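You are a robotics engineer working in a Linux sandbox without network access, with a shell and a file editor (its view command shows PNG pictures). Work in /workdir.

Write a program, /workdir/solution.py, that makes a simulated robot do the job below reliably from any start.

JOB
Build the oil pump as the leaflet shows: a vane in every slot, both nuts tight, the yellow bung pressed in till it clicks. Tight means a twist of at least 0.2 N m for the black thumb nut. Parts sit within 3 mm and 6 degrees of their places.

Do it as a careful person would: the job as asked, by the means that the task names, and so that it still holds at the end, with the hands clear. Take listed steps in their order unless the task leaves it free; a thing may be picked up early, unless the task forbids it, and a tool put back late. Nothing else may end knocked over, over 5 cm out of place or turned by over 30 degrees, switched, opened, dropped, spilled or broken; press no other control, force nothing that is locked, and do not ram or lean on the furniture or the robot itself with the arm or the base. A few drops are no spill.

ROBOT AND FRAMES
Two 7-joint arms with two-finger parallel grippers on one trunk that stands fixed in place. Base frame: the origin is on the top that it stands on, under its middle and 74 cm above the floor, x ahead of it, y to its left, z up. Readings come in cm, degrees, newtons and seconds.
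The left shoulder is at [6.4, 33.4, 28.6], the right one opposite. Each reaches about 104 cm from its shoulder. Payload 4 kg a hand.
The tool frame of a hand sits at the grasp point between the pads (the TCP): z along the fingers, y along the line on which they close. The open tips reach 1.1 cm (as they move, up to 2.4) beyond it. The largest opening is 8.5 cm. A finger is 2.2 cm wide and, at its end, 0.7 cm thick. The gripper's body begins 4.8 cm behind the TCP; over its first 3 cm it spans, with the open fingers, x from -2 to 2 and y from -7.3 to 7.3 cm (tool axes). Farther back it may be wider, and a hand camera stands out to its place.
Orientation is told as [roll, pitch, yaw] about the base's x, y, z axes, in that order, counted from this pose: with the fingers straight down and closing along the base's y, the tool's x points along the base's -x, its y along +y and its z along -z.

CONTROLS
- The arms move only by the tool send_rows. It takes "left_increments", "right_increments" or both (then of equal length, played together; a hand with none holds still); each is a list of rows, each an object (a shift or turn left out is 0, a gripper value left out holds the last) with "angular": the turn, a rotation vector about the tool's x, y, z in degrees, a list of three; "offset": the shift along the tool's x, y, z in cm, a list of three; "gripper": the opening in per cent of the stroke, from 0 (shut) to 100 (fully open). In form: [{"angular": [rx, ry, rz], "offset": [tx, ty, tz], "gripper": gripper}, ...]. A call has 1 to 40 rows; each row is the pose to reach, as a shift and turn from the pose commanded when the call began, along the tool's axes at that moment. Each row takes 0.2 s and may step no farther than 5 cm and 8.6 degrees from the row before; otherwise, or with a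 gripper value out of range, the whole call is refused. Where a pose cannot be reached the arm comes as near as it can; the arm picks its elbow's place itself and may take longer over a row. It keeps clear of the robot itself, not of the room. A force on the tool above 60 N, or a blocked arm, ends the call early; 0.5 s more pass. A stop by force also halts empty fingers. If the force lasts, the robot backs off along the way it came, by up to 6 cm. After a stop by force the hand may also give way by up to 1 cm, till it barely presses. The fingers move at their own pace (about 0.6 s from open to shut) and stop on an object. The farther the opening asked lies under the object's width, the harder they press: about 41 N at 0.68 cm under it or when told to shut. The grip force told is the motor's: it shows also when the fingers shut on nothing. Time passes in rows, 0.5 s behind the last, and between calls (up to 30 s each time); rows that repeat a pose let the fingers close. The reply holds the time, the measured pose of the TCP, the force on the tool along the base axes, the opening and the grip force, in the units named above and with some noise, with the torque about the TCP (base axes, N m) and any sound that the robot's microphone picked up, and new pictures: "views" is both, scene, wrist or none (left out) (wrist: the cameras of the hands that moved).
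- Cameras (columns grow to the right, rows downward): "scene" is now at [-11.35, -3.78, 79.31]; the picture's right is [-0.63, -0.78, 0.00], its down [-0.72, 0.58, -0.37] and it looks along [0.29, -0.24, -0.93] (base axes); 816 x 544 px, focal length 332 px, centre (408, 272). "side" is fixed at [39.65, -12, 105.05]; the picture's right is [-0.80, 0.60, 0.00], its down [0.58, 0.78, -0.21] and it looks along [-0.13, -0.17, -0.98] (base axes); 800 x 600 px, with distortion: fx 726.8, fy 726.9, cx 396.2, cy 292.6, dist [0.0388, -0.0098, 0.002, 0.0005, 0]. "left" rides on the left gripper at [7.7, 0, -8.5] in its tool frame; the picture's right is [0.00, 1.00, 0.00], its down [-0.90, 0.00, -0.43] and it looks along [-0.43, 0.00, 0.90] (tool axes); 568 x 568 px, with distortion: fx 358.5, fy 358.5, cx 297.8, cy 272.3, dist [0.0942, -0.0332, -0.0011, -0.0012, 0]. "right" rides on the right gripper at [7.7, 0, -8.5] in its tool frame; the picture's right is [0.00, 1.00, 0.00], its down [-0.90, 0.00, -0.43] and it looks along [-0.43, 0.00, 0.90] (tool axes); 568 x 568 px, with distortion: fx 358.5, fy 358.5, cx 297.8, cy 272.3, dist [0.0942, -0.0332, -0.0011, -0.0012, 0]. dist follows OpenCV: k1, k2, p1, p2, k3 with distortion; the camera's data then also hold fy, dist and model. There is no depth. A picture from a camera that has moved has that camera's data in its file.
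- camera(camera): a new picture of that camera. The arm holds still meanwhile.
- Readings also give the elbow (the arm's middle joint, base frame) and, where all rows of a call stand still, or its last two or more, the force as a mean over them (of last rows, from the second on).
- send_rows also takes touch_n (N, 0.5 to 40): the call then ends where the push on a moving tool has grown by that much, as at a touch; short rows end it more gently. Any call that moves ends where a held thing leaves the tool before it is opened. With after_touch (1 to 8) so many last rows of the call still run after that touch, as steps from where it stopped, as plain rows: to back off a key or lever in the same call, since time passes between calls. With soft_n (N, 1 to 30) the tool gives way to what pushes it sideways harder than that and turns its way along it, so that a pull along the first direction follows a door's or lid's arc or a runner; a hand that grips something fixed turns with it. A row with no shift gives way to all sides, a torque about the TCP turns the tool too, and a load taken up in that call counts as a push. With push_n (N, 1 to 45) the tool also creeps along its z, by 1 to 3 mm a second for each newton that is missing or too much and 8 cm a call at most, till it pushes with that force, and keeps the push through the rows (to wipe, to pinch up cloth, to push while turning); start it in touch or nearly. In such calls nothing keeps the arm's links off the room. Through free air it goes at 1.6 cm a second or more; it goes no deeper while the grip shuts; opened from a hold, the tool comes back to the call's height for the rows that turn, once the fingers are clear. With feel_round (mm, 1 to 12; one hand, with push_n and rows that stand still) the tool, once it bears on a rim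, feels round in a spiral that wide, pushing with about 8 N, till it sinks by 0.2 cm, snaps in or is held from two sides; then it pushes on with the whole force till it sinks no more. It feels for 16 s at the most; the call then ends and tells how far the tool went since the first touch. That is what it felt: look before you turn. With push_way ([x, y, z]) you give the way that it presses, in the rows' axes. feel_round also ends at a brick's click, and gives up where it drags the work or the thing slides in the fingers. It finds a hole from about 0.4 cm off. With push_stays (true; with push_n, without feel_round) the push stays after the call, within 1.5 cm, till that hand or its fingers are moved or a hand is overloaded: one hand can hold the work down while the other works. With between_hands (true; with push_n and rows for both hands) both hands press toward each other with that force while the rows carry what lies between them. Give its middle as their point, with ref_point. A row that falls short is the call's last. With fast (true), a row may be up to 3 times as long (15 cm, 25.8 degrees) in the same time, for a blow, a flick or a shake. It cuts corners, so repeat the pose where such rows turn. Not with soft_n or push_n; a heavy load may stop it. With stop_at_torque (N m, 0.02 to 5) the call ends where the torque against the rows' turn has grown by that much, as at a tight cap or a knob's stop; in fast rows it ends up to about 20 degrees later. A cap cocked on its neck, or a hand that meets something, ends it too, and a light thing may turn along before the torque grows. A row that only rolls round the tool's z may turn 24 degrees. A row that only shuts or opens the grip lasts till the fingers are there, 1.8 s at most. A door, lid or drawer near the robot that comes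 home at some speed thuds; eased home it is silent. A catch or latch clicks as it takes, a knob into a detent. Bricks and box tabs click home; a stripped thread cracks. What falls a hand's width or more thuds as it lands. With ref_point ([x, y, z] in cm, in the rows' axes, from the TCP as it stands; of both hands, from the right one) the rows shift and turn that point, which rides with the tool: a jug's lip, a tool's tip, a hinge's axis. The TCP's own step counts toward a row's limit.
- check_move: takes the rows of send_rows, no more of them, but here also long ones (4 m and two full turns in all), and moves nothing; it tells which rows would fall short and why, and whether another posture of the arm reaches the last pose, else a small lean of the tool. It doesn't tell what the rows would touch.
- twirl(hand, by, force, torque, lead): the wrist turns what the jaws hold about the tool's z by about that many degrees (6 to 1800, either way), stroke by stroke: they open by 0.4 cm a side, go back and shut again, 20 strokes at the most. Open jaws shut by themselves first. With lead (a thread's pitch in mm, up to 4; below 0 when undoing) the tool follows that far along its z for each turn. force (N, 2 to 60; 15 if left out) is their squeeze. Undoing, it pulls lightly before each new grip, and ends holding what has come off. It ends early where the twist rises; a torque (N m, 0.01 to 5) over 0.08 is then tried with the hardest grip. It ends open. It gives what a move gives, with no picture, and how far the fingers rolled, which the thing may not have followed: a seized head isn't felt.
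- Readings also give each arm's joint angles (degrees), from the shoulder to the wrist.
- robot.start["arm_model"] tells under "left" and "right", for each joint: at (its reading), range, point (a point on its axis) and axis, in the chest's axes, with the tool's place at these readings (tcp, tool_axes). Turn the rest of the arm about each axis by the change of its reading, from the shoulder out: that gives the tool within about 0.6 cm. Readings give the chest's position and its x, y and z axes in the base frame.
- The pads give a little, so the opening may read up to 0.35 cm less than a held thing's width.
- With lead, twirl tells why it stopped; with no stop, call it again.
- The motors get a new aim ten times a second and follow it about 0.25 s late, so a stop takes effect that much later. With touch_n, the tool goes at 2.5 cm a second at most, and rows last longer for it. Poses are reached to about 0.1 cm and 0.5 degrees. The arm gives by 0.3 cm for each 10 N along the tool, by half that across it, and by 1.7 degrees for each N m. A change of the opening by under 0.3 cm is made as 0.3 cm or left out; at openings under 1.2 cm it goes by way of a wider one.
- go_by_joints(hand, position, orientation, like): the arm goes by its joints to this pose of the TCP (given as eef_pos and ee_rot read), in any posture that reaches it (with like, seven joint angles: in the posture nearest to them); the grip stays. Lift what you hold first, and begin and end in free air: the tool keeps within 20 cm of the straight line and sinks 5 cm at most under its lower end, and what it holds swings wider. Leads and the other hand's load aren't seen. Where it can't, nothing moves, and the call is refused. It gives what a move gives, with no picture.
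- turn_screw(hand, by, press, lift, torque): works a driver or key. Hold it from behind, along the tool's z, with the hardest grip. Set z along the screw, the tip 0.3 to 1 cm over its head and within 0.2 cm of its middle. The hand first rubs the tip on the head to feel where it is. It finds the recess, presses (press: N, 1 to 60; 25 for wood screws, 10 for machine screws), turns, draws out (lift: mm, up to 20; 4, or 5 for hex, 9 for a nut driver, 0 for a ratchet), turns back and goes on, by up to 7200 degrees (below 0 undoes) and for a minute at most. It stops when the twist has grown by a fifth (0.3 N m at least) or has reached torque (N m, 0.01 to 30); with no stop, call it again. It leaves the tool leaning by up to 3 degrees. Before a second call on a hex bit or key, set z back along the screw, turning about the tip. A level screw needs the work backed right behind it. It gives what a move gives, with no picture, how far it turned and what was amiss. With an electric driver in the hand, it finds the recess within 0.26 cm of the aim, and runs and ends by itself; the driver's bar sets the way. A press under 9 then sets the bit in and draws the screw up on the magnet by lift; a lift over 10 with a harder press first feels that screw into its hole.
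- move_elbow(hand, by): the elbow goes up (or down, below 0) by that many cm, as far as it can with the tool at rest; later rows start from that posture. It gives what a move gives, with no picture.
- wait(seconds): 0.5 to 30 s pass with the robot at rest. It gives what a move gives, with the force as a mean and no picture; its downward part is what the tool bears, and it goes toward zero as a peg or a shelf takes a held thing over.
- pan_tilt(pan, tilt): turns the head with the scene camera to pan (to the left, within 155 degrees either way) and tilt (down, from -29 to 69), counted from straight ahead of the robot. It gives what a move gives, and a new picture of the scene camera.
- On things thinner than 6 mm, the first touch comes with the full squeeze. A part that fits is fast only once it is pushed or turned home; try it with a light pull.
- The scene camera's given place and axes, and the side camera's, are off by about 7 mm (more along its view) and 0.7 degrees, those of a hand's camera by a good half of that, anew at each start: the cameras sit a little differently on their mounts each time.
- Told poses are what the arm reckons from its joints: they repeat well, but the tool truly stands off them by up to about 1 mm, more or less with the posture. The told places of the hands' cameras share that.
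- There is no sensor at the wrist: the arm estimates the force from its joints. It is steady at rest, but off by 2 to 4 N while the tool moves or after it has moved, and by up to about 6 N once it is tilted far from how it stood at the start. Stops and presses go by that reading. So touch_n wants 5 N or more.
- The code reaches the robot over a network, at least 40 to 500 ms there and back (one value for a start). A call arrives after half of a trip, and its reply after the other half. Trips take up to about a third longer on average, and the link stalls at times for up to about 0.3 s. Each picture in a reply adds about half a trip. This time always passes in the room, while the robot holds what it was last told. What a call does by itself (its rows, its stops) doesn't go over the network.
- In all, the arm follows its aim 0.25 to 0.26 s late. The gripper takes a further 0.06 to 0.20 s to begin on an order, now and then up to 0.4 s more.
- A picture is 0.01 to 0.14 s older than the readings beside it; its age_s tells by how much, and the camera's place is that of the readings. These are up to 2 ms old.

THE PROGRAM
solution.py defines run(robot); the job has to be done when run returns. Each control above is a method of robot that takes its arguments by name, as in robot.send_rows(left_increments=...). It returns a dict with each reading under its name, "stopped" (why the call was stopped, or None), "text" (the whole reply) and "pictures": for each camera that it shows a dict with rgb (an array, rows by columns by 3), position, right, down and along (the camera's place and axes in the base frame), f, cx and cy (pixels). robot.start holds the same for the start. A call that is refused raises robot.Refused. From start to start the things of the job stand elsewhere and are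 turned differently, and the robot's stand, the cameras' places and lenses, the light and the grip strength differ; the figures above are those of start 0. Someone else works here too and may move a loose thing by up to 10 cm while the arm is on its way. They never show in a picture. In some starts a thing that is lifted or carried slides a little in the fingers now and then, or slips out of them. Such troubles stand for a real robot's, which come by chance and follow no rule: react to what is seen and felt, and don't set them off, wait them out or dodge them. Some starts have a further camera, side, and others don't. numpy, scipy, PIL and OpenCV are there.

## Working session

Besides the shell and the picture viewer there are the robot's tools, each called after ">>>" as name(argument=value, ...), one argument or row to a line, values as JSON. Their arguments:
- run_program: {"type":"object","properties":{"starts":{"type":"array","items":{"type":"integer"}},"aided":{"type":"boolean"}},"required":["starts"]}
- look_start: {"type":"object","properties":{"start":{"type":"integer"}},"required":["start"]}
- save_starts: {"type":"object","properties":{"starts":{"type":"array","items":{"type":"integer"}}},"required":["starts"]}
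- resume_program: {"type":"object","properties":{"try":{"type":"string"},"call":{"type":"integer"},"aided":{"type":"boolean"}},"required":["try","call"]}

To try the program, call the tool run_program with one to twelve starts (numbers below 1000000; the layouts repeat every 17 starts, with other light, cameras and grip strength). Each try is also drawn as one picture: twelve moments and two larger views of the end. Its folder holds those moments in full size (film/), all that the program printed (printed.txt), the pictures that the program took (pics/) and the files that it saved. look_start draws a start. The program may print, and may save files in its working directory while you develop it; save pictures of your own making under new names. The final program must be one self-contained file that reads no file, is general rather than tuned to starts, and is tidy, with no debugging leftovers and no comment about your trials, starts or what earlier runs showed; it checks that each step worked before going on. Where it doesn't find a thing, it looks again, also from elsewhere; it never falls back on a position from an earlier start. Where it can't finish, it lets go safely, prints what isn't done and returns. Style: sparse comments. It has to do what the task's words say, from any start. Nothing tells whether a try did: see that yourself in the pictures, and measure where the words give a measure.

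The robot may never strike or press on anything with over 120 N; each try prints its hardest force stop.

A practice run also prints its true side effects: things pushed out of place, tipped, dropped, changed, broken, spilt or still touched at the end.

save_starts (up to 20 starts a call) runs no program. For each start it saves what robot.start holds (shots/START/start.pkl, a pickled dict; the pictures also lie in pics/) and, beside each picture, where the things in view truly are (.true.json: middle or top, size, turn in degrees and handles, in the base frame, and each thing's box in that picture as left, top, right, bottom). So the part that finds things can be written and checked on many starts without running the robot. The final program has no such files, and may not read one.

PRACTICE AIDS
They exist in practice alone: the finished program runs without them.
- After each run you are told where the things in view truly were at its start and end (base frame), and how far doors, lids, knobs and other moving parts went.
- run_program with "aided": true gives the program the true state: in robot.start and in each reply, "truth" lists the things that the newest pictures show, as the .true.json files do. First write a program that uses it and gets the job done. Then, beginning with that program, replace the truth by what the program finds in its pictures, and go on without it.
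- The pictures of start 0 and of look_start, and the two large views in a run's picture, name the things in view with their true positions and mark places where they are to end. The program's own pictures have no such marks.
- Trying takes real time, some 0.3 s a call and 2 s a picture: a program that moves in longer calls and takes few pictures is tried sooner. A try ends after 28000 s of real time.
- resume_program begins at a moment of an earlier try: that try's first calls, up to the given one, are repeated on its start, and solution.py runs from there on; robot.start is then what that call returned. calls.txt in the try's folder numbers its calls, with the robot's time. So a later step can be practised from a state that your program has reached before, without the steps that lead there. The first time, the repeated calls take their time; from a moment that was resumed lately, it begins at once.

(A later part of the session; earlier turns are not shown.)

```bash
cd /workdir && cat src/e_arm.py && cat dev/t14.py && cat dev/rs.sh && cat dev/tail.py
```

```text
STROKE = 8.55
ROOMY = 3.
GRAZE = 0.15
SWIVELS = np.arange(-90, 91, 10.)
HEAD_POST = [((0, 0, 0), (0, 0, 3), 6.3), ((4.2, 0, 9), (-9, 0, 9), 4.9), ((0, 0, 9), (-13, 0, 75), 3.6),
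             ((-12, 0, 76), (-12, 0, 84), 12.)]


class Cell:
    """The robot, its latest readings, and what is known to stand on the bench."""

    def __init__(self, robot):
        self.robot, self.now = robot, robot.start
        self.things, self.level, self.clicks = [], 0., 0
        self.arms = [Arm(self, side) for side in ('left', 'right')]

    def all(self, kind):
        return [t for t in self.things if t.kind == kind]


class Arm:
    def __init__(self, cell, side):
        self.cell, self.side, self.lens = cell, side, Lens()
        self.chain = Chain(cell.now['arm_model'][side], cell.now['chest position'])
        self.foot = self.chain.shoulder * (1, 1, 0)
        self.held, self.hold, self.width = None, None, 0.
        self.bias, self.aim = np.eye(4), self.reckoned
        self._posts = None

    @property
    def reckoned(self):
        R = Rotation.from_euler('xyz', self.read('ee_rot'), degrees=True).as_matrix()
        return pose(self.read('eef_pos'), R @ DOWN)

    @property
    def T(self):
        """The tool's pose, with what the last picture showed of the arm's own error."""
        return self.bias @ self.reckoned

    @property
    def goal(self):
        """The pose last commanded, from which rows count."""
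        return self.bias @ self.aim

    @property
    def q(self):
        return self.read('joint angles')

    @property
    def opening(self):
        return float(self.read('opening'))

    def read(self, name):
        return np.array(self.cell.now[f'{self.side}_{name}'], float)

    def column(self):
        return [(self.foot, self.foot + 20 * UP, 5.9), (self.foot + 22 * UP, self.foot + 29 * UP, 7.2)]

    def posts(self):
        """The rest of the robot as capsules, with the margin that the robot itself keeps."""
        if self._posts is None:
            other, = [arm for arm in self.cell.arms if arm is not self]
            joints = [T[:3, 3] for T in other.chain.frames(other.q)]
            links = [(a, b, r) for a, b, r in zip(joints, joints[1:], (8., 8., 11.))]
            self._posts = [(np.array(a, float), np.array(b, float), r) for a, b, r in HEAD_POST + other.column() + links]
        return self._posts

    def hand_room(self, T, opening, skip=(), enough=ROOMY):
        """How far the hand stays from the bench, the things and the robot."""
        hand = Hand.at(opening)
        cloud = apply(T, hand.cloud)
        least = min(enough, cloud[:, 2].min() - self.cell.level + GRAZE)
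        middle = apply(T, [0, 0, -11])
        for a, b, r in self.column() + self.posts():
            if least > 0 and line_distance(middle, a, b) < r + 15 + least:
                least = min(least, line_distance(cloud, a, b).min() - r)
        things = [t for t in self.cell.things if t not in skip and t is not self.held]
        if things and least > 0:
            back = inv(T)
            apart = box_distance(hand.poses, hand.half, apply(back, [t.centre for t in things]))
            for thing, distances in zip(things, apart.T):
                near = distances < thing.shape.radius + least
                if least > 0 and near.any():
                    least = thing.distance(cloud, least)
                    points = apply(back @ thing.T, thing.shape.cloud)
                    least = min(least, box_distance(hand.poses[near], hand.half[near], points).min())
        return least

    def link_room(self, q):
        """How far the links stay from tall things and the robot, for any number of postures."""
        shoulder, elbow, wrist, tool = self.chain.frames(q)
        s, e, w = (T[..., None, :3, 3] for T in (shoulder, elbow, wrist))
        share = np.linspace(0, 1, 7)[:, None]
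        lower = np.concatenate([e + share * (w - e), w + 8 * tool[..., None, :3, 2]], -2)
        points = np.concatenate([s + share[1:] * (e - s), lower], -2)
        room = [line_distance(points, a, b).min(-1) - r - 5.2 for a, b, r in self.posts()]
        room += [line_distance(lower, a, b).min(-1) - r - 4.6 for a, b, r in self.column()]
        room.append(points[..., 2].min(-1) - 14)
        hand = apply(tool, [(0, 0, -20), (0, 0, -12), (0, 0, -4), (6.5, -3, -15), (6.5, 3, -15), (7, 0, -10)])
        room.append((line_distance(hand, s, e) - (4.5, 4.5, 6, 2.5, 2.5, 2.5)).min(-1) - 6)
        for thing in self.cell.all('leaflet'):
            room.append(thing.shape.solids[0].distance(apply(inv(thing.T), points)).min(-1) - 6.5)
        return np.min(room, axis=0)

    def postures(self, poses, slack=3.):
        """Joint paths through these poses, one for each elbow place, and what each costs (inf if it won't do)."""
        q = self.chain.solve(np.asarray(poses)[..., None, :, :, :], SWIVELS[:, None])
        free = np.minimum(q - self.chain.low, self.chain.high - q).min(-2)
        steady = abs(np.diff(q, axis=-2)).max((-1, -2), initial=0) < 45
        with np.errstate(invalid='ignore'):
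            fit = (free.min(-1) > slack) & steady & (q[..., 5].min(-1) > 12) & (q[..., 3].min(-1) > 15)
        tight = np.maximum(1 - free / (15, 15, 15, 9, 15, 12, 20), 0) ** 2
        return q, np.where(fit, tight.sum(-1) * 3 + (SWIVELS / 70) ** 2, np.inf)

    def posture(self, poses, near=None):
        """The best joint path through these poses and its cost, or None."""
        q, cost = self.postures(poses)
        if near is not None:
            cost = cost + np.nan_to_num(abs(q[:, 0] - near).max(-1)) / 200
        for i in np.argsort(cost)[:np.isfinite(cost).sum()]:
            if self.link_room(q[i]).min() > 0.3:
                return q[i], cost[i]
        return None

    def room(self, q, enough=ROOMY):
        """How far hand and load stay from everything in this posture."""
        T = self.chain.tool(q)
        least = self.hand_room(T, self.opening, enough=enough)
        if self.held:
            load = Thing('load', T @ self.hold, self.held.shape)
            cloud = apply(load.T, load.shape.corners)
            least = min([least, cloud[:, 2].min() - self.cell.level]
                        + [line_distance(cloud, a, b).min() - r + 1 for a, b, r in self.column() + self.posts()]
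                        + [load.clearance(t, enough) for t in self.cell.things if t is not self.held])
        return least

    def clear(self, a, b, margins):
        """Whether the straight way between two postures is free; the margin grows away from its ends."""
        tools = self.chain.tool(np.linspace(a, b, 9))
        length = np.linalg.norm(np.diff(tools[:, :3, 3], axis=0), axis=1).sum() + abs(b - a).max() / 8
        share = np.linspace(0, 1, int(length / 1.5) + 3)[1:-1]
        path = a + share[:, None] * (b - a)
        need = np.minimum(np.minimum(margins[0] + 0.1 * length * share, margins[1] + 0.1 * length * (1 - share)), 2.2)
        if self.link_room(path).min() < min(0, *self.link_room(np.array([a, b]))):
            return False
        order = np.argsort(np.arange(len(share)) * 0.618 % 1)
        return all(self.room(path[i], need[i] + 0.01) >= need[i] for i in order)

    def route(self, goal):
        """Postures that lead to the goal through free air."""
        start = self.q
        ends = [min(0.6 * self.room(q), self.room(q)) - 0.05 for q in (start, goal)]
        if self.clear(start, goal, ends):
            return [goal]
        rng = np.random.default_rng(0)

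        def stops(q):
            T = self.chain.tool(q)
            out = unit((T[:3, 3] - self.foot) * (1, 1, 0))
            for up, away in sorted(itertools.product((3, 7, 12, 20, 30), (0, 5, 11, -8)), key=lambda p: p[0] + abs(p[1])):
                yield self.chain.solve(shifted(T, up * UP + away * out), q[2])
            for spread in np.linspace(8, 45, 60):
                yield q + rng.normal(0, spread, 7) + (goal + start - 2 * q) * rng.uniform(0, 0.5)

        reached = [[(start, ends[0])], [(goal, ends[1])]]
        for pair in zip(stops(start), stops(goal)):
            for side, q in enumerate(pair):
                if self.chain.slack(q) < 3 or self.link_room(q) < 0.5 or self.room(q) < 2.2:
                    continue
                root, margin = reached[side][0]
                if self.clear(root, q, (margin, 2)):
                    reached[side].append((q, 2))
                    for other, margin in reached[1 - side][:1] + reached[1 - side][1:][-3:]:
                        if self.clear(q, other, (2, margin)):
                            return [v for v in ((q, other), (other, q))[side] if v is not start and v is not goal] + [goal]
        raise Blocked('no free way for the arm')

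    def call(self, control, aims=None, **arguments):
        """Runs a control that is to lead the tool through these poses."""
        try:
            self.cell.now = getattr(self.cell.robot, control)(**arguments)
        except self.cell.robot.Refused as refusal:
            raise Refusal(f'the robot refused a move: {refusal}') from None
        self.cell.clicks += bool(re.search('heard.*(snap|click)', self.cell.now['text']))
        for arm in self.cell.arms:
            if arm is not self:
                arm._posts = None
        if aims is None:
            self.aim = self.reckoned
        elif self.cell.now['stopped'] or gap(aims[-1], self.reckoned)[0] > 0.6:
            passed = np.vstack([between(a, b, np.arange(11) / 10) for a, b in zip([self.aim, *aims], aims)])
            nearest = passed[np.linalg.norm(passed - self.reckoned, axis=(1, 2)).argmin()]
            self.aim = nearest if gap(nearest, self.reckoned)[0] < 0.25 else self.reckoned
        else:
            self.aim = aims[-1]
        if self.held:
            self.held.T = self.T @ self.hold
            if self.opening < 0.6 * self.width - 0.1 or 'left the' in (self.cell.now['stopped'] or ''):
                part, self.held = self.held, None
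                raise Lost(part, 'slipped out of the fingers')
        return self.cell.now['stopped']

    def travel(self, goal):
        self.bias = np.eye(4)
        for stop in self.route(goal):
            start = self.q
            for legs in range(1, 9):
                path = self.chain.tool(np.linspace(start, stop, 8 * legs + 1))[:, :3, 3]
                pieces = [path[8 * i:8 * i + 9] for i in range(legs)]
                if all(line_distance(p, p[0], p[-1] + 1e-6).max() < 9 and p[:, 2].min() > min(p[0, 2], p[-1, 2]) - 3
                       for p in pieces):
                    break
            for q in np.linspace(start, stop, legs + 1)[1:]:
                self.leg(q)

    def leg(self, q, splits=2):
        """Goes straight to a posture; if the robot refuses that, in shorter legs, and lastly in rows."""
        T = self.chain.tool(q)
        angles = Rotation.from_matrix(T[:3, :3] @ DOWN).as_euler('xyz', degrees=True)
        try:
            stopped = self.call('go_by_joints', [T], hand=self.side, position=T[:3, 3].tolist(),
                                orientation=angles.tolist(), like=q.tolist())
        except Refusal:
            if splits:
                self.leg((self.q + q) / 2, splits - 1)
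                return self.leg(q, splits - 1)
            stopped = self.play(self.chain.tool(np.linspace(self.q, q, int(abs(q - self.q).sum() / 4) + 2)[1:]))
        if stopped or gap(self.T, T)[0] > 1.5:
            raise Trouble(f'the arm was stopped on its way: {stopped}')

    def play(self, poses, opening=None, **options):
        """Runs through the poses, one for each row; tells why it stopped early, if it did."""
        poses = np.asarray(poses)
        grips = [{} if w is None else {'gripper': float(np.clip(100 * w / STROKE, 0, 100))}
                 for w in np.broadcast_to(opening, len(poses))]
        for i in range(0, len(poses), 40):
            some = poses[i:i + 40]
            options[f'{self.side}_increments'] = [
                dict(offset=M[:3, 3].tolist(), angular=turn_of(M[:3, :3]).tolist(), **grip)
                for M, grip in zip(inv(self.goal) @ some, grips[i:])]
            stopped = self.call('send_rows', None if 'push_n' in options else inv(self.bias) @ some, **options)
            if stopped:
                return stopped
        return None

    def line(self, T, step):
        distance, angle = gap(self.goal, T)
        n = int(np.ceil(max(distance / step, angle / 6, 1)))
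        return between(self.goal, T, np.arange(1, n + 1) / n)

    def move(self, T, step=1.5, **options):
        return self.play(self.line(T, step), **options)

    def strain(self, T):
        """Moves the commanded pose while the hand is held back by what it bears on."""
        if self.move(T, 0.2):
            raise Trouble('the hand was stopped while it pushed')
        self.aim = inv(self.bias) @ T

    def settle(self, T):
        """Goes to a pose in free air, and trims off any error beyond the joints' dead band."""
        for _ in range(3):
            if self.move(T, 0.5, touch_n=20.):
                raise Trouble('the hand met something')
            distance, angle = gap(self.T, T)
            if distance < 0.075 and angle < 0.5:
                return
            self.aim = between(self.aim, self.reckoned, 0.7)
        if distance > 0.3:
            raise Trouble('the arm falls short of its aim')

    def fingers(self, opening):
        self.play([self.goal], opening)

    def look(self):
        picture = self.cell.robot.camera(camera=self.side)['pictures'][self.side]
        view = View(picture, self.lens, self.T, self.opening)
        view.told = self.bias @ view.told
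        return view

    def register(self, view, things, others):
        """Corrects the arm's pose by where a view shows things whose places are known."""
        before = view.T
        refine([Trace(view, t, others) for t in things], {view: (0.08, 0.08, 0.08, 0.12, 0.12, 0.12)}, (4, 2.5, 1.5))
        change = view.T @ inv(before)
        self.bias, view.tool = change @ self.bias, change @ view.tool
        if self.held:
            self.held.T = self.T @ self.hold
exec(open('/workdir/dev/t11.py').read().split("if __name__=='__main__'")[0])
for k in map(int,sys.argv[1:]):
    j=setup(k);advance(j,11)
    for first in (0,1):
        seats=j.seats('nut')
        for n,s in enumerate(seats[::-1] if first else seats):
            nut=Thing('nut',flat(*s.T[:2,3],NUT_SEAT));j.cell.things.append(nut)
            out=[]
            j.planner.shunned.clear()
            for _ in range(3 if n else 1):
                t0=time.time()
                try: w=j.planner.rub(nut)
                except Trouble as e: out.append('NONE');break
                j.planner.shunned.append(w.tool)
                out.append(f'bite {w.bite:.0f} c {w.cost:.1f} lean {np.degrees(np.arcsin(w.tool[2,0])):.0f} q6 {w.q[5]:.0f} u {heading(w.axes[0]):.0f} rise {LIFT-(w.hover-w.tool)[2,3]:.2f} {time.time()-t0:.0f}s')
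            print(k,nut.T[:2,3],n,' | '.join(out),flush=True)
        del j.cell.things[-2:]
#!/bin/bash
# rs.sh RUN STATE [extra]: builds a resuming solution and tells the call number
cd /workdir
t=$(grep "checkpoint $2 " runs/$1/log.txt | sed 's/^\[[0-9]* \([0-9.]*\)\].*/\1/')
echo "RESUME = '/workdir/runs/$1/state$(printf %04d $2).pkl'" > dev/x.py
dev/mk.sh dev/tail.py dev/x.py $3
awk -v t=$t '{d=$2-t; if(d<0)d=-d; if(d<0.6)print}' runs/$1/calls.txt
# ---- development hooks ----
import pickle, time, traceback, os
np.set_printoptions(precision=2, suppress=True, linewidth=220)
_LOG = open('log.txt', 'w')
_S = {'n': 0, 'calls': 0, 'job': None}


def log(*a):
    j = _S['job']
    print(f"[{_S['calls']} {j.cell.now['time']:.0f}]" if j else '', *a, file=_LOG, flush=True)


def six(A, B):
    return np.concatenate([A[:3, 3] - B[:3, 3], turn_of(A[:3, :3] @ B[:3, :3].T)])


def hook(cls, name, after=None, before=None):
    if not hasattr(cls, name):
        return
    f = getattr(cls, name)

    def g(self, *a, **k):
        pre = before(self, *a, **k) if before else None
        try:
            r = f(self, *a, **k)
        except Trouble as e:
            if isinstance(e, Lost) and name == 'call':
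                log('   lost at', e.part.centre, a[0], self.opening, self.cell.now['stopped'], [l for l in self.cell.now['text'].split('\n') if l.startswith('heard')])
            if not getattr(e, 'logged', 0) and not isinstance(e, Refusal):
                log('!!', name, type(e).__name__, str(e)[:70], *([(np.array(k.get('like')) - self.q).round()] if isinstance(e, Refusal) else [])); e.logged = 1
            raise
        if after:
            after(self, r, pre, *a, **k)
        return r
    setattr(cls, name, g)


def _called(self, r, pre, control, *a, **k):
    now = self.cell.now
    snd = [l[:110] for l in now['text'].split('\n') if not l.startswith(('left_', 'right_', 'chest', 'time', 'left joints', 'right joints', 'stopped', 'head pan', 'stops so far'))]
    if control != 'twirl' and ((r and 'changed by as much' not in r) or snd):
        log('   call', control, 'stopped:', (r or '')[:130], snd, 'F', self.read('wrist_force'), 'M', self.read('wrist_torque'))


def _count(self, *a, **k):
    _S['calls'] += 1


def _looked(self, v, pre):
    _S['n'] += 1
    _S['view'] = v
    v.n = _S['n']
    v.truth = _S.get('truth')


def truly(part):
    t = _S.get('truth')
    if not t:
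        return ''
    t = [x for x in (t['things'] if isinstance(t, dict) else t) if part.kind in x['name']]
    x = min(t, key=lambda x: np.linalg.norm(x['centre'] - part.centre), default=None)
    return f"TRUE {x['centre'] - part.centre} tilt {x.get('tilt')} vs {tilt_of(part.T):.0f} yaw {wrap(x['yaw'] - yaw_of(part.T), 90):.0f}" if x else 'TRUE none'


def alltrue(kind):
    t = _S.get('truth')
    t = [x for x in (t['things'] if isinstance(t, dict) else t) if kind in x['name']] if t else []
    return [(x['centre'], x.get('tilt')) for x in t if all(np.linalg.norm(x['centre'] - k.centre) > .7 for k in _S['job'].cell.all(kind))]


def snap(tag, v=None):
    v, j = v or _S['view'], _S['job']
    pickle.dump(dict(rgb=v.rgb, told=v.told, jitter=v.jitter, lens=v.lens.error, focal=v.focal, middle=v.middle, dist=v.dist, tool=v.tool, opening=v.opening,
                     truth=_S.get('truth') if v is _S['view'] else v.truth, things=[(t.kind, t.T, t is j.arm.held) for t in j.cell.things]), open(f'v{v.n:03d}_{tag}.pkl', 'wb'))


hook(Arm, 'call', _called, _count)
hook(Arm, 'look', _looked, _count)
hook(Arm, 'travel')
_route = Arm.route


def _routed(self, goal):
    try:
        return _route(self, goal)
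    except Blocked:
        pickle.dump((self.side, self.q, goal, self.opening, [a.q for a in self.cell.arms], [(t.kind, t.T) for t in self.cell.things], self.held and self.hold), open(f'route{_S["calls"]}.pkl', 'wb'))
        raise


Arm.route = _routed
hook(Arm, 'move', lambda s, r, p, T, *a, **k: _S.setdefault('errs', []).append(six(s.T, T)[:3].round(3)))
hook(Arm, 'settle', lambda s, r, p, T, *a: log('   settle', p, *_S['errs'], six(s.T, T)[3:]), lambda s, T, *a: _S.update(errs=[]) or six(s.T, T)[:3])
hook(Arm, 'register', lambda s, r, p, v, *a: log('   register', six(s.T, p)), lambda s, *a: s.T)
hook(Bench, 'find_pump', lambda s, r, p: log('pump', s.body.T[:3, 3], s.arm.lens.error, [(t.T[:2, 3], round(t.score, 2)) for t in s.cell.all('leaflet')]))
hook(Bench, 'note_obstacles', lambda s, r, p, *a: log('pots', [t.T[:2, 3] for t in s.cell.all('pot')]))
hook(Bench, 'study_pump', lambda s, r, p: log('study', s.body.T[:3, 3], round(yaw_of(s.body.T), 2), s.arm.lens.error, s.cell.all('unions')[0].centre))
hook(Bench, 'seek', lambda s, r, p, v, kind, *a: log(' seek', kind, [(t.centre.round(1), round(tilt_of(t.T)), round(t.score, 2)) for t in r]))
hook(Bench, 'confirm', lambda s, r, p, part, v: (log('  confirm', v.n, part.kind, r, round(part.score, 2), six(part.T, p)), snap('confirm')), lambda s, part, v: part.T)
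hook(Job, 'plan', lambda s, w, p, part, seats: log('plan NONE', part.kind, part.centre, round(tilt_of(part.T))) if not w else log('plan', part.kind, 'final' if w.put.seat in seats else 'STOP', f'cost {w.cost:.1f} lean {np.degrees(np.arcsin(w.tool[2, 0])):.0f} drop {w.put.drop:.2f} open {w.opening:.2f} cpu {time.process_time() - p:.0f}'), lambda *a: time.process_time())
hook(Job, 'grasp', lambda s, r, p, part, w, *a: log('  held', part.kind, s.arm.opening, s.arm.read('finger_force'), six(s.arm.hold, inv(w.grip))))
hook(Job, 'measure_hold', lambda s, r, p, v: (log('  hold', v.n, round(s.arm.held.score, 2), six(s.arm.hold, p), truly(s.arm.held)), snap('hold')), lambda s, v: s.arm.hold)
hook(Job, 'lower', lambda s, r, p, *a: log('  lower', round(r, 2), s.arm.read('wrist_force')))
hook(Job, 'shows', lambda s, r, p, part, v: (log('  sight', v.n, part.kind, r, round(part.score, 2), six(part.T, p), 'z', round(part.T[2, 3] - s.cell.level, 2)), snap('sight', v)), lambda s, part, *a: part.T)
hook(Job, 'recover', None, lambda s, t: log('** recover', t, *([] if isinstance(t, Trouble) else ['EXC'] + traceback.format_exception(t))))
hook(Job, 'drag', lambda s, r, p, *a: log('  drag', r))
hook(Job, 'relay', lambda s, r, p, *a: log('  relay', r))
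hook(Bench, 'suspects', lambda s, r, p, v, kind, place, *a: log('  suspects', [x.n for x in v], place[:2].round(), [(t.centre.round(1), round(tilt_of(t.T)), round(t.score, 2)) for t in r[:3]], f'cpu {time.process_time() - p:.0f}', alltrue(kind)), lambda *a: time.process_time())
hook(Bench, 'search', lambda s, r, p, *a: log('  found', r.kind, r.centre, round(tilt_of(r.T)), round(r.score, 2), truly(r)))
hook(Job, 'set_down', lambda s, r, p: log('  set down'))
hook(Bench, 'close_view', lambda s, r, p, *a: snap('close', r))
hook(Bench, 'sweep', lambda s, r, p, *a: s.body and [snap('sweep', v) for v in r])
hook(Job, 'press', lambda s, r, p, *a: log('  press', r))
hook(Job, 'start_nut')
hook(Job, 'tighten', lambda s, r, p, *a: log('  tight', s.arm.read('finger_force')))
hook(Job, 'roll', lambda s, r, p, w: log('  twist', round(r, 3), 'bite', round(w.bite), 'calls', _S['calls'] - p), lambda *a: _S['calls'])
hook(Planner, 'strokes', lambda s, w, p, *a: log('  strokes', w.sweep, round(np.degrees(np.arcsin(w.tool[2, 0]))), w.q))
hook(Job, '__init__', lambda s, r, p, robot: _S.update(job=s))


class _P(pickle.Pickler):
    def persistent_id(self, o):
        if isinstance(o, type) and globals().get(o.__name__) is o:
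            return 'class', o.__name__
        if isinstance(o, Face):
            return 'none', 0
        if o is _S['job'].cell.robot:
            return 'robot', 0
        if o is _S['job'].cell.now:
            return 'now', 0
        if isinstance(o, Shape):
            for k, v in SHAPES.items():
                if v is o:
                    return 'shape', k


def checkpoint(j, *a, **k):
    for v in j.overview:
        v._layers = None
    _P(open(f'state{_S["calls"]:04d}.pkl', 'wb')).dump((j, _S['calls'], _S['n']))
    log('== checkpoint', _S['calls'], *[x for x in a if isinstance(x, str)])


hook(Job, 'add', None, checkpoint)
_run = run


def _resume(robot, path):
    class U(pickle.Unpickler):
        def persistent_load(self, p):
            return {'class': globals().get(p[1]), 'none': None, 'robot': robot, 'now': robot.start, 'shape': SHAPES.get(p[1])}[p[0]]
    j, _S['calls'], _S['n'] = U(open(path, 'rb')).load()
    _S['job'] = j
    globals().get('experiment', Job.assemble)(j)


def run(robot):
    camera = robot.camera

    def kept(**k):
        r = camera(**k)
        _S['truth'] = r.get('truth')
        return r
    robot.camera = kept
    try:
        if 'RESUME' in globals():
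            _resume(robot, RESUME)
        else:
            _run(robot)
    except Exception:
        log(traceback.format_exc())
        print('EXC', traceback.format_exc().splitlines()[-1])
    log('end cpu', round(time.process_time()), 'fitted', len(_S['job'].fitted))
```

```bash
cd /workdir && ls runs/047_start101/*.pkl && tail -70 runs/047_start101/log.txt | cut -c1-200
```

```text
runs/047_start101/state0034.pkl
runs/047_start101/state0051.pkl
runs/047_start101/state0077.pkl
runs/047_start101/state0095.pkl
runs/047_start101/state0112.pkl
runs/047_start101/state0137.pkl
runs/047_start101/state0154.pkl
runs/047_start101/state0179.pkl
runs/047_start101/state0197.pkl
runs/047_start101/state0216.pkl
runs/047_start101/state0234.pkl
runs/047_start101/state0270.pkl
runs/047_start101/state0373.pkl
runs/047_start101/state0466.pkl
runs/047_start101/state0498.pkl
runs/047_start101/state0530.pkl
runs/047_start101/state0562.pkl
runs/047_start101/state0593.pkl
runs/047_start101/state0625.pkl
runs/047_start101/state0657.pkl
runs/047_start101/state0689.pkl
runs/047_start101/state0721.pkl
runs/047_start101/state0753.pkl
runs/047_start101/state0785.pkl
runs/047_start101/state0817.pkl
runs/047_start101/state0849.pkl
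runs/047_start101/v008_close.pkl
runs/047_start101/v009_close.pkl
runs/047_start101/v010_close.pkl
runs/047_start101/v011_close.pkl
runs/047_start101/v012_confirm.pkl
runs/047_start101/v013_hold.pkl
runs/047_start101/v014_sight.pkl
runs/047_start101/v015_confirm.pkl
runs/047_start101/v016_hold.pkl
runs/047_start101/v017_sight.pkl
runs/047_start101/v018_confirm.pkl
runs/047_start101/v019_hold.pkl
runs/047_start101/v020_sight.pkl
runs/047_start101/v021_confirm.pkl
runs/047_start101/v022_hold.pkl
runs/047_start101/v023_sight.pkl
runs/047_start101/v024_confirm.pkl
runs/047_start101/v025_hold.pkl
runs/047_start101/v026_sight.pkl
runs/047_start101/v027_confirm.pkl
runs/047_start101/v028_hold.pkl
runs/047_start101/v029_sight.pkl
runs/047_start101/v030_confirm.pkl
runs/047_start101/v031_hold.pkl
runs/047_start101/v032_sight.pkl
runs/047_start101/v033_confirm.pkl
runs/047_start101/v034_hold.pkl
runs/047_start101/v035_sight.pkl
runs/047_start101/v036_confirm.pkl
runs/047_start101/v037_hold.pkl
runs/047_start101/v038_sight.pkl
runs/047_start101/v039_confirm.pkl
runs/047_start101/v040_hold.pkl
runs/047_start101/v041_sight.pkl
runs/047_start101/v042_confirm.pkl
runs/047_start101/v043_hold.pkl
runs/047_start101/v044_confirm.pkl
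runs/047_start101/v045_hold.pkl
runs/047_start101/v046_sight.pkl
runs/047_start101/v047_confirm.pkl
runs/047_start101/v048_hold.pkl
runs/047_start101/v049_sight.pkl
runs/047_start101/v050_sight.pkl
runs/047_start101/v051_sight.pkl
runs/047_start101/v052_sight.pkl
runs/047_start101/v053_sight.pkl
runs/047_start101/v054_sight.pkl
runs/047_start101/v055_sight.pkl
runs/047_start101/v056_sight.pkl
runs/047_start101/v058_confirm.pkl
runs/047_start101/v059_hold.pkl
runs/047_start101/v060_sight.pkl
runs/047_start101/v061_sight.pkl
runs/047_start101/v062_sight.pkl
runs/047_start101/v063_sight.pkl
runs/047_start101/v064_sight.pkl
runs/047_start101/v065_sight.pkl
runs/047_start101/v066_sight.pkl
runs/047_start101/v067_sight.pkl
runs/047_start101/v068_sight.pkl
runs/047_start101/v069_sight.pkl
runs/047_start101/v070_sight.pkl
runs/047_start101/v071_sight.pkl
runs/047_start101/v072_sight.pkl
runs/047_start101/v073_sight.pkl
runs/047_start101/v074_sight.pkl
runs/047_start101/v075_sight.pkl
runs/047_start101/v076_sight.pkl
runs/047_start101/v077_sight.pkl
runs/047_start101/v078_sight.pkl
runs/047_start101/v079_sight.pkl
runs/047_start101/v080_sight.pkl
runs/047_start101/v081_sight.pkl
runs/047_start101/v082_sight.pkl
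runs/047_start101/v083_sight.pkl
runs/047_start101/v084_sight.pkl
runs/047_start101/v085_sight.pkl
runs/047_start101/v086_sight.pkl
runs/047_start101/v087_sight.pkl
runs/047_start101/v088_sight.pkl
runs/047_start101/v089_sight.pkl
runs/047_start101/v090_sight.pkl
runs/047_start101/v091_sight.pkl
runs/047_start101/v092_sight.pkl
runs/047_start101/v093_sight.pkl
runs/047_start101/v094_sight.pkl
runs/047_start101/v095_sight.pkl
runs/047_start101/v096_sight.pkl
runs/047_start101/v097_sight.pkl
runs/047_start101/v098_sight.pkl
runs/047_start101/v099_sight.pkl
runs/047_start101/v100_sight.pkl
runs/047_start101/v101_sight.pkl
runs/047_start101/v102_sight.pkl
runs/047_start101/v103_sight.pkl
runs/047_start101/v104_sight.pkl
runs/047_start101/v105_sight.pkl
runs/047_start101/v106_sight.pkl
runs/047_start101/v107_sight.pkl
runs/047_start101/v108_sight.pkl
runs/047_start101/v109_sight.pkl
runs/047_start101/v110_sight.pkl
runs/047_start101/v111_sight.pkl
runs/047_start101/v112_sight.pkl
runs/047_start101/v113_sight.pkl
runs/047_start101/v114_sight.pkl
runs/047_start101/v115_sight.pkl
runs/047_start101/v116_sight.pkl
runs/047_start101/v117_sight.pkl
runs/047_start101/v118_sight.pkl
runs/047_start101/v119_sight.pkl
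[693 1646]    register [-0.01 -0.05 -0.09 -0.12 -0.   -0.07]
[693 1646]   sight 96 nut True 0.78 [-0.01 -0.   -0.01  0.   -0.01 -0.  ] z 7.25
[696 1648]    register [ 0.02  0.01 -0.01 -0.05  0.   -0.07]
[696 1648]   sight 97 nut True 0.68 [ 0.01  0.01  0.09 -0.03  0.    0.  ] z 7.34
[704 1678]    register [-0.02  0.02 -0.   -0.03  0.02 -0.04]
[704 1678]   sight 98 nut True 0.7 [ 0.   -0.   -0.01  0.    0.01  0.  ] z 7.33
[712 1708]    register [-0.    0.01 -0.01 -0.05  0.    0.  ]
[712 1708]   sight 99 nut True 0.71 [-0.    0.   -0.04  0.04  0.02  0.  ] z 7.29
[713 1710] !! tighten Trouble no room to tighten the nut
[713 1710] ** recover no room to tighten the nut
[721 1719] == checkpoint 721 nut
[721 1719]   strokes 150.0 45 [  80.92   28.98   30.    138.22    8.85   56.38 -156.59]
[725 1724]    register [-0.01 -0.05 -0.08 -0.11  0.   -0.07]
[725 1724]   sight 100 nut True 0.77 [-0.   -0.01  0.01 -0.02 -0.    0.  ] z 7.3
[728 1727]    register [ 0.01  0.02 -0.03 -0.03 -0.   -0.07]
[728 1727]   sight 101 nut True 0.69 [ 0.    0.    0.02  0.01 -0.01 -0.  ] z 7.32
[736 1757]    register [ 0.01  0.01  0.02 -0.05 -0.01 -0.  ]
[736 1757]   sight 102 nut True 0.7 [-0.    0.   -0.02  0.03  0.01 -0.  ] z 7.3
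[744 1787]    register [ 0.03  0.   -0.   -0.03 -0.   -0.  ]
[744 1787]   sight 103 nut True 0.71 [-0.    0.01  0.03  0.04 -0.01 -0.  ] z 7.33
[745 1789] !! tighten Trouble no room to tighten the nut
[745 1789] ** recover no room to tighten the nut
[753 1797] == checkpoint 753 nut
[753 1797]   strokes 150.0 45 [  80.94   28.98   30.    138.21    8.83   56.39 -156.6 ]
[757 1803]    register [ 0.01 -0.04 -0.09 -0.11 -0.02 -0.07]
[757 1803]   sight 104 nut True 0.76 [ 0.01 -0.01  0.   -0.02 -0.    0.  ] z 7.33
[760 1806]    register [ 0.    0.03 -0.02 -0.03  0.04 -0.05]
[760 1806]   sight 105 nut True 0.7 [ 0.    0.    0.04  0.01 -0.01  0.  ] z 7.38
[768 1835]    register [-0.01 -0.01  0.   -0.07 -0.01 -0.03]
[768 1835]   sight 106 nut True 0.69 [ 0.    0.01 -0.02  0.03  0.   -0.  ] z 7.35
[776 1865]    register [-0.    0.03 -0.01 -0.02  0.01 -0.04]
[776 1865]   sight 107 nut True 0.7 [ 0.   -0.   -0.02  0.04 -0.01 -0.  ] z 7.33
[777 1867] !! tighten Trouble no room to tighten the nut
[777 1867] ** recover no room to tighten the nut
[785 1875] == checkpoint 785 nut
[785 1875]   strokes 150.0 45 [  80.93   28.99   30.    138.2     8.84   56.39 -156.59]
[789 1880]    register [-0.02 -0.04 -0.1  -0.1  -0.   -0.09]
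[789 1880]   sight 108 nut True 0.77 [-0.01 -0.01  0.04  0.01 -0.01 -0.  ] z 7.37
[792 1883]    register [ 0.03  0.02 -0.01 -0.04 -0.   -0.05]
[792 1883]   sight 109 nut True 0.67 [ 0.    0.01  0.01  0.03 -0.    0.  ] z 7.38
[800 1913]    register [ 0.   -0.02 -0.   -0.05  0.   -0.03]
[800 1913]   sight 110 nut True 0.68 [ 0.    0.   -0.02  0.02  0.02 -0.  ] z 7.36
[808 1943]    register [-0.    0.02 -0.01 -0.03 -0.   -0.03]
[808 1943]   sight 111 nut True 0.7 [ 0.01 -0.01 -0.01  0.02  0.02 -0.  ] z 7.35
[809 1945] !! tighten Trouble no room to tighten the nut
[809 1945] ** recover no room to tighten the nut
[817 1953] == checkpoint 817 nut
[817 1953]   strokes 150.0 45 [  80.92   28.99   30.    138.2     8.85   56.39 -156.59]
[821 1958]    register [-0.01 -0.04 -0.09 -0.1  -0.01 -0.06]
[821 1958]   sight 112 nut True 0.74 [-0.01 -0.01 -0.03  0.   -0.    0.  ] z 7.32
[824 1961]    register [ 0.01 -0.   -0.   -0.05  0.01 -0.06]
[824 1961]   sight 113 nut True 0.64 [-0.    0.    0.05  0.03  0.02  0.  ] z 7.36
[832 1990]    register [ 0.01  0.02 -0.01 -0.03  0.01 -0.04]
[832 1990]   sight 114 nut True 0.66 [ 0.    0.   -0.    0.01  0.03  0.  ] z 7.36
[840 2021]    register [-0.01  0.01  0.   -0.04  0.01 -0.02]
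[840 2021]   sight 115 nut True 0.67 [ 0.    0.01  0.   -0.    0.02  0.  ] z 7.36
[841 2022] !! tighten Trouble no room to tighten the nut
[841 2022] ** recover no room to tighten the nut
[849 2031] == checkpoint 849 nut
[849 2031]   strokes 150.0 45 [  80.94   28.99   30.    138.2     8.83   56.4  -156.59]
[853 2036]    register [-0.03 -0.04 -0.09 -0.12  0.01 -0.05]
[853 2036]   sight 116 nut True 0.74 [-0.01 -0.01 -0.04 -0.02  0.   -0.  ] z 7.32
[856 2039]    register [ 0.04  0.01 -0.01 -0.05 -0.   -0.06]
[856 2039]   sight 117 nut True 0.65 [ 0.    0.    0.06 -0.    0.02  0.  ] z 7.37
[864 2069]    register [-0.01  0.02 -0.   -0.04  0.02 -0.04]
[864 2069]   sight 118 nut True 0.68 [ 0.01 -0.01 -0.05 -0.01  0.02  0.  ] z 7.32
[872 2098]    register [ 0.02 -0.    0.02 -0.05 -0.01 -0.  ]
[872 2098]   sight 119 nut True 0.71 [-0.    0.02  0.06 -0.01 -0.    0.  ] z 7.38
[873 2100] !! tighten Trouble no room to tighten the nut
[882 2117] end cpu 82 fitted 12
```

```bash
cd /workdir && cat dev/t11.py | head -60 && cat dev/lib.py | head -40 && cat dev/fake.py | head -40
```

```text
# coverage of the planner: whole layouts ("L k...") or random drops ("D kind n k...")
exec(open('/workdir/dev/t7.py').read().split("if __name__")[0])
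def setup(k):
    f=Fake(k);j=Job(f);cell=j.cell;cell.things=world(k);j.body=cell.all('body')[0]
    j.arm,far=cell.arms if j.body.T[1,3]>0 else cell.arms[::-1]
    j.park(far);j.planner=Planner(j.arm);j.wood=np.ones(3)
    globals()['shades']=lambda v,p,o:np.ones((len(p),3))
    return j
def chain(j,part,seats):
    out=[];t0=time.time();j.main=j.arm;j.press=lambda *a:None
    for _ in range(7):
        w=j.plan(part,seats)
        if not w:
            hemmed=min(part.clearance(t) for t in j.others(part))<1
            c=part.centre
            if hemmed and j.drag(part): out.append(f'drag{(part.centre-c)[:2]}');continue
            other,=[a for a in j.cell.arms if a is not j.arm];j.park(j.arm,55)
            w=j.detour(Planner(other),part,seats)
            if w: out.append('relay');part.T=w.put.part;continue
            if j.drag(part): out.append(f'drag{(part.centre-c)[:2]}');continue
            return None,'+'.join(out)+f' NONE {time.time()-t0:.0f}s'
        out.append(f'w{w.width:.1f}c{w.cost:.0f}');part.T=w.put.part
        if .1<abs(part.T[2,2])<.9: out[-1]+='tip';part.T=flat(*part.centre[:2],0,30)@resting(part.kind,np.eye(3) if part.kind=='cover' else ON_END,0)
        if w.put.seat in seats: return w,'+'.join(out)+f' {time.time()-t0:.0f}s'
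    return None,'+'.join(out)+'LOOP'
def advance(j,upto):
    for kind in ORDER[:upto]:
        if j.loose(kind): p=j.loose(kind)[0]
        else: p=Thing(kind,np.eye(4));j.cell.things.append(p)
        p.T=j.seats(kind)[0].T;j.fitted.append(p)
if __name__=='__main__':
  if sys.argv[1]=='L':
    for k in map(int,sys.argv[2:]):
        j=setup(k);out=[]
        for kind in ORDER:
            if not j.loose(kind): advance1=Thing(kind,j.seats(kind)[0].T);j.fitted.append(advance1);j.cell.things.append(advance1);continue
            part=j.loose(kind)[0];at_=part.T[:2,3].copy();seats=j.seats(kind);w,msg=chain(j,part,seats)
            if not w: part.T=seats[0].T
            if not w or '+' in msg or w.cost>7: out.append(f'{kind} {at_} {msg}')
            j.fitted.append(part)
        print(k,'; '.join(out),flush=True)
  else:
    kind,n=sys.argv[2],int(sys.argv[3]);tot=bad=0
    for k in map(int,sys.argv[4:]):
        rng=np.random.default_rng(k);j=setup(k);advance(j,ORDER.index(kind))
        if not j.loose(kind): continue
        part=j.loose(kind)[0];src=[t.centre for t in j.loose(kind)];seats=j.seats(kind);out=[]
        for i in range(n):
            R=about(0,180) if 'U' in os.environ else ([np.eye(3)]+FALLEN[kind])[rng.choice(len(FALLEN[kind])+1,p=np.r_[.5,np.ones(len(FALLEN[kind]))/len(FALLEN[kind])*.5])]
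            while True:
                s=rng.uniform();p=src[rng.integers(len(src))]*(1-s)+j.body.centre*s+rng.normal(0,4,3)
                part.T=flat(*p[:2],0,rng.uniform(0,360))@resting(kind,R,0)
                if min(part.clearance(t) for t in j.others(part))>0.02 and np.linalg.norm(part.T[:3,3]-j.arm.foot)>9: break
            near=min(j.others(part),key=part.clearance);c=part.clearance(near);T0=part.T
            w,msg=chain(j,part,seats);tot+=1;bad+=not w
            if not w or '-v' in os.environ.get('V',''): print(k,T0[:2,3],'tilt',round(tilt_of(T0)),'h',round(SHAPES[kind].corners.dot(T0[2,:3]).max()+T0[2,3],1),near.kind,round(c,1),'foot',round(np.linalg.norm(T0[:3,3]-j.arm.foot)),msg,flush=True)
    print('failed',bad,'of',tot)
import glob,pickle,time,sys,json,os
_src=''.join(open(f).read() for f in sorted(glob.glob('/workdir/src/*.py')))
open('/tmp/_all.py','w').write(_src)
exec(compile(_src,'/tmp/_all.py','exec'))
exec(open('/workdir/dev/draw.py').read())
np.set_printoptions(precision=3,suppress=True,linewidth=200)
# kinematic stand-in for the robot, for dry runs of the planner
class Fake:
    class Refused(Exception): pass
    def __init__(s,k):
        s.start=pickle.load(open(f'/workdir/shots/{k}/start.pkl','rb'));s.now=dict(s.start);s.calls=0
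        s.c={h:Chain(s.start['arm_model'][h],s.start['chest position']) for h in('left','right')}
    def set(s,h,q,dt):
        T=s.c[h].tool(q);s.now=dict(s.now);s.calls+=1
        s.now.update({h+'_joint angles':list(q),h+'_eef_pos':list(T[:3,3]),h+'_ee_rot':list(Rotation.from_matrix(T[:3,:3]@DOWN).as_euler('xyz',degrees=True)),'time':s.now['time']+dt,'stopped':None})
        return s.now
    def go_by_joints(s,hand,position,orientation,like): return s.set(hand,np.array(like),1.4+.048*abs(np.array(like)-s.now[hand+'_joint angles']).max())
    def send_rows(s,**kw):
        for h in s.c:
            rows=kw.get(h+'_increments')
            if rows:
                q=np.array(s.now[h+'_joint angles']);T=s.c[h].tool(q)
                p=s.c[h].follow(q,[T@pose(r['offset'],turn(r['angular'])) for r in rows])
                if s.c[h].slack(p).min()<0: print('LIMIT',p[s.c[h].slack(p).argmin()])
                s.set(h,p[-1],.5+.2*len(rows))
                if 'gripper' in rows[-1]: s.now[h+'_opening']=rows[-1]['gripper']*.0855
        return s.now
    def camera(s,camera): return {'pictures':{camera:s.start['pictures'][camera]}}
```

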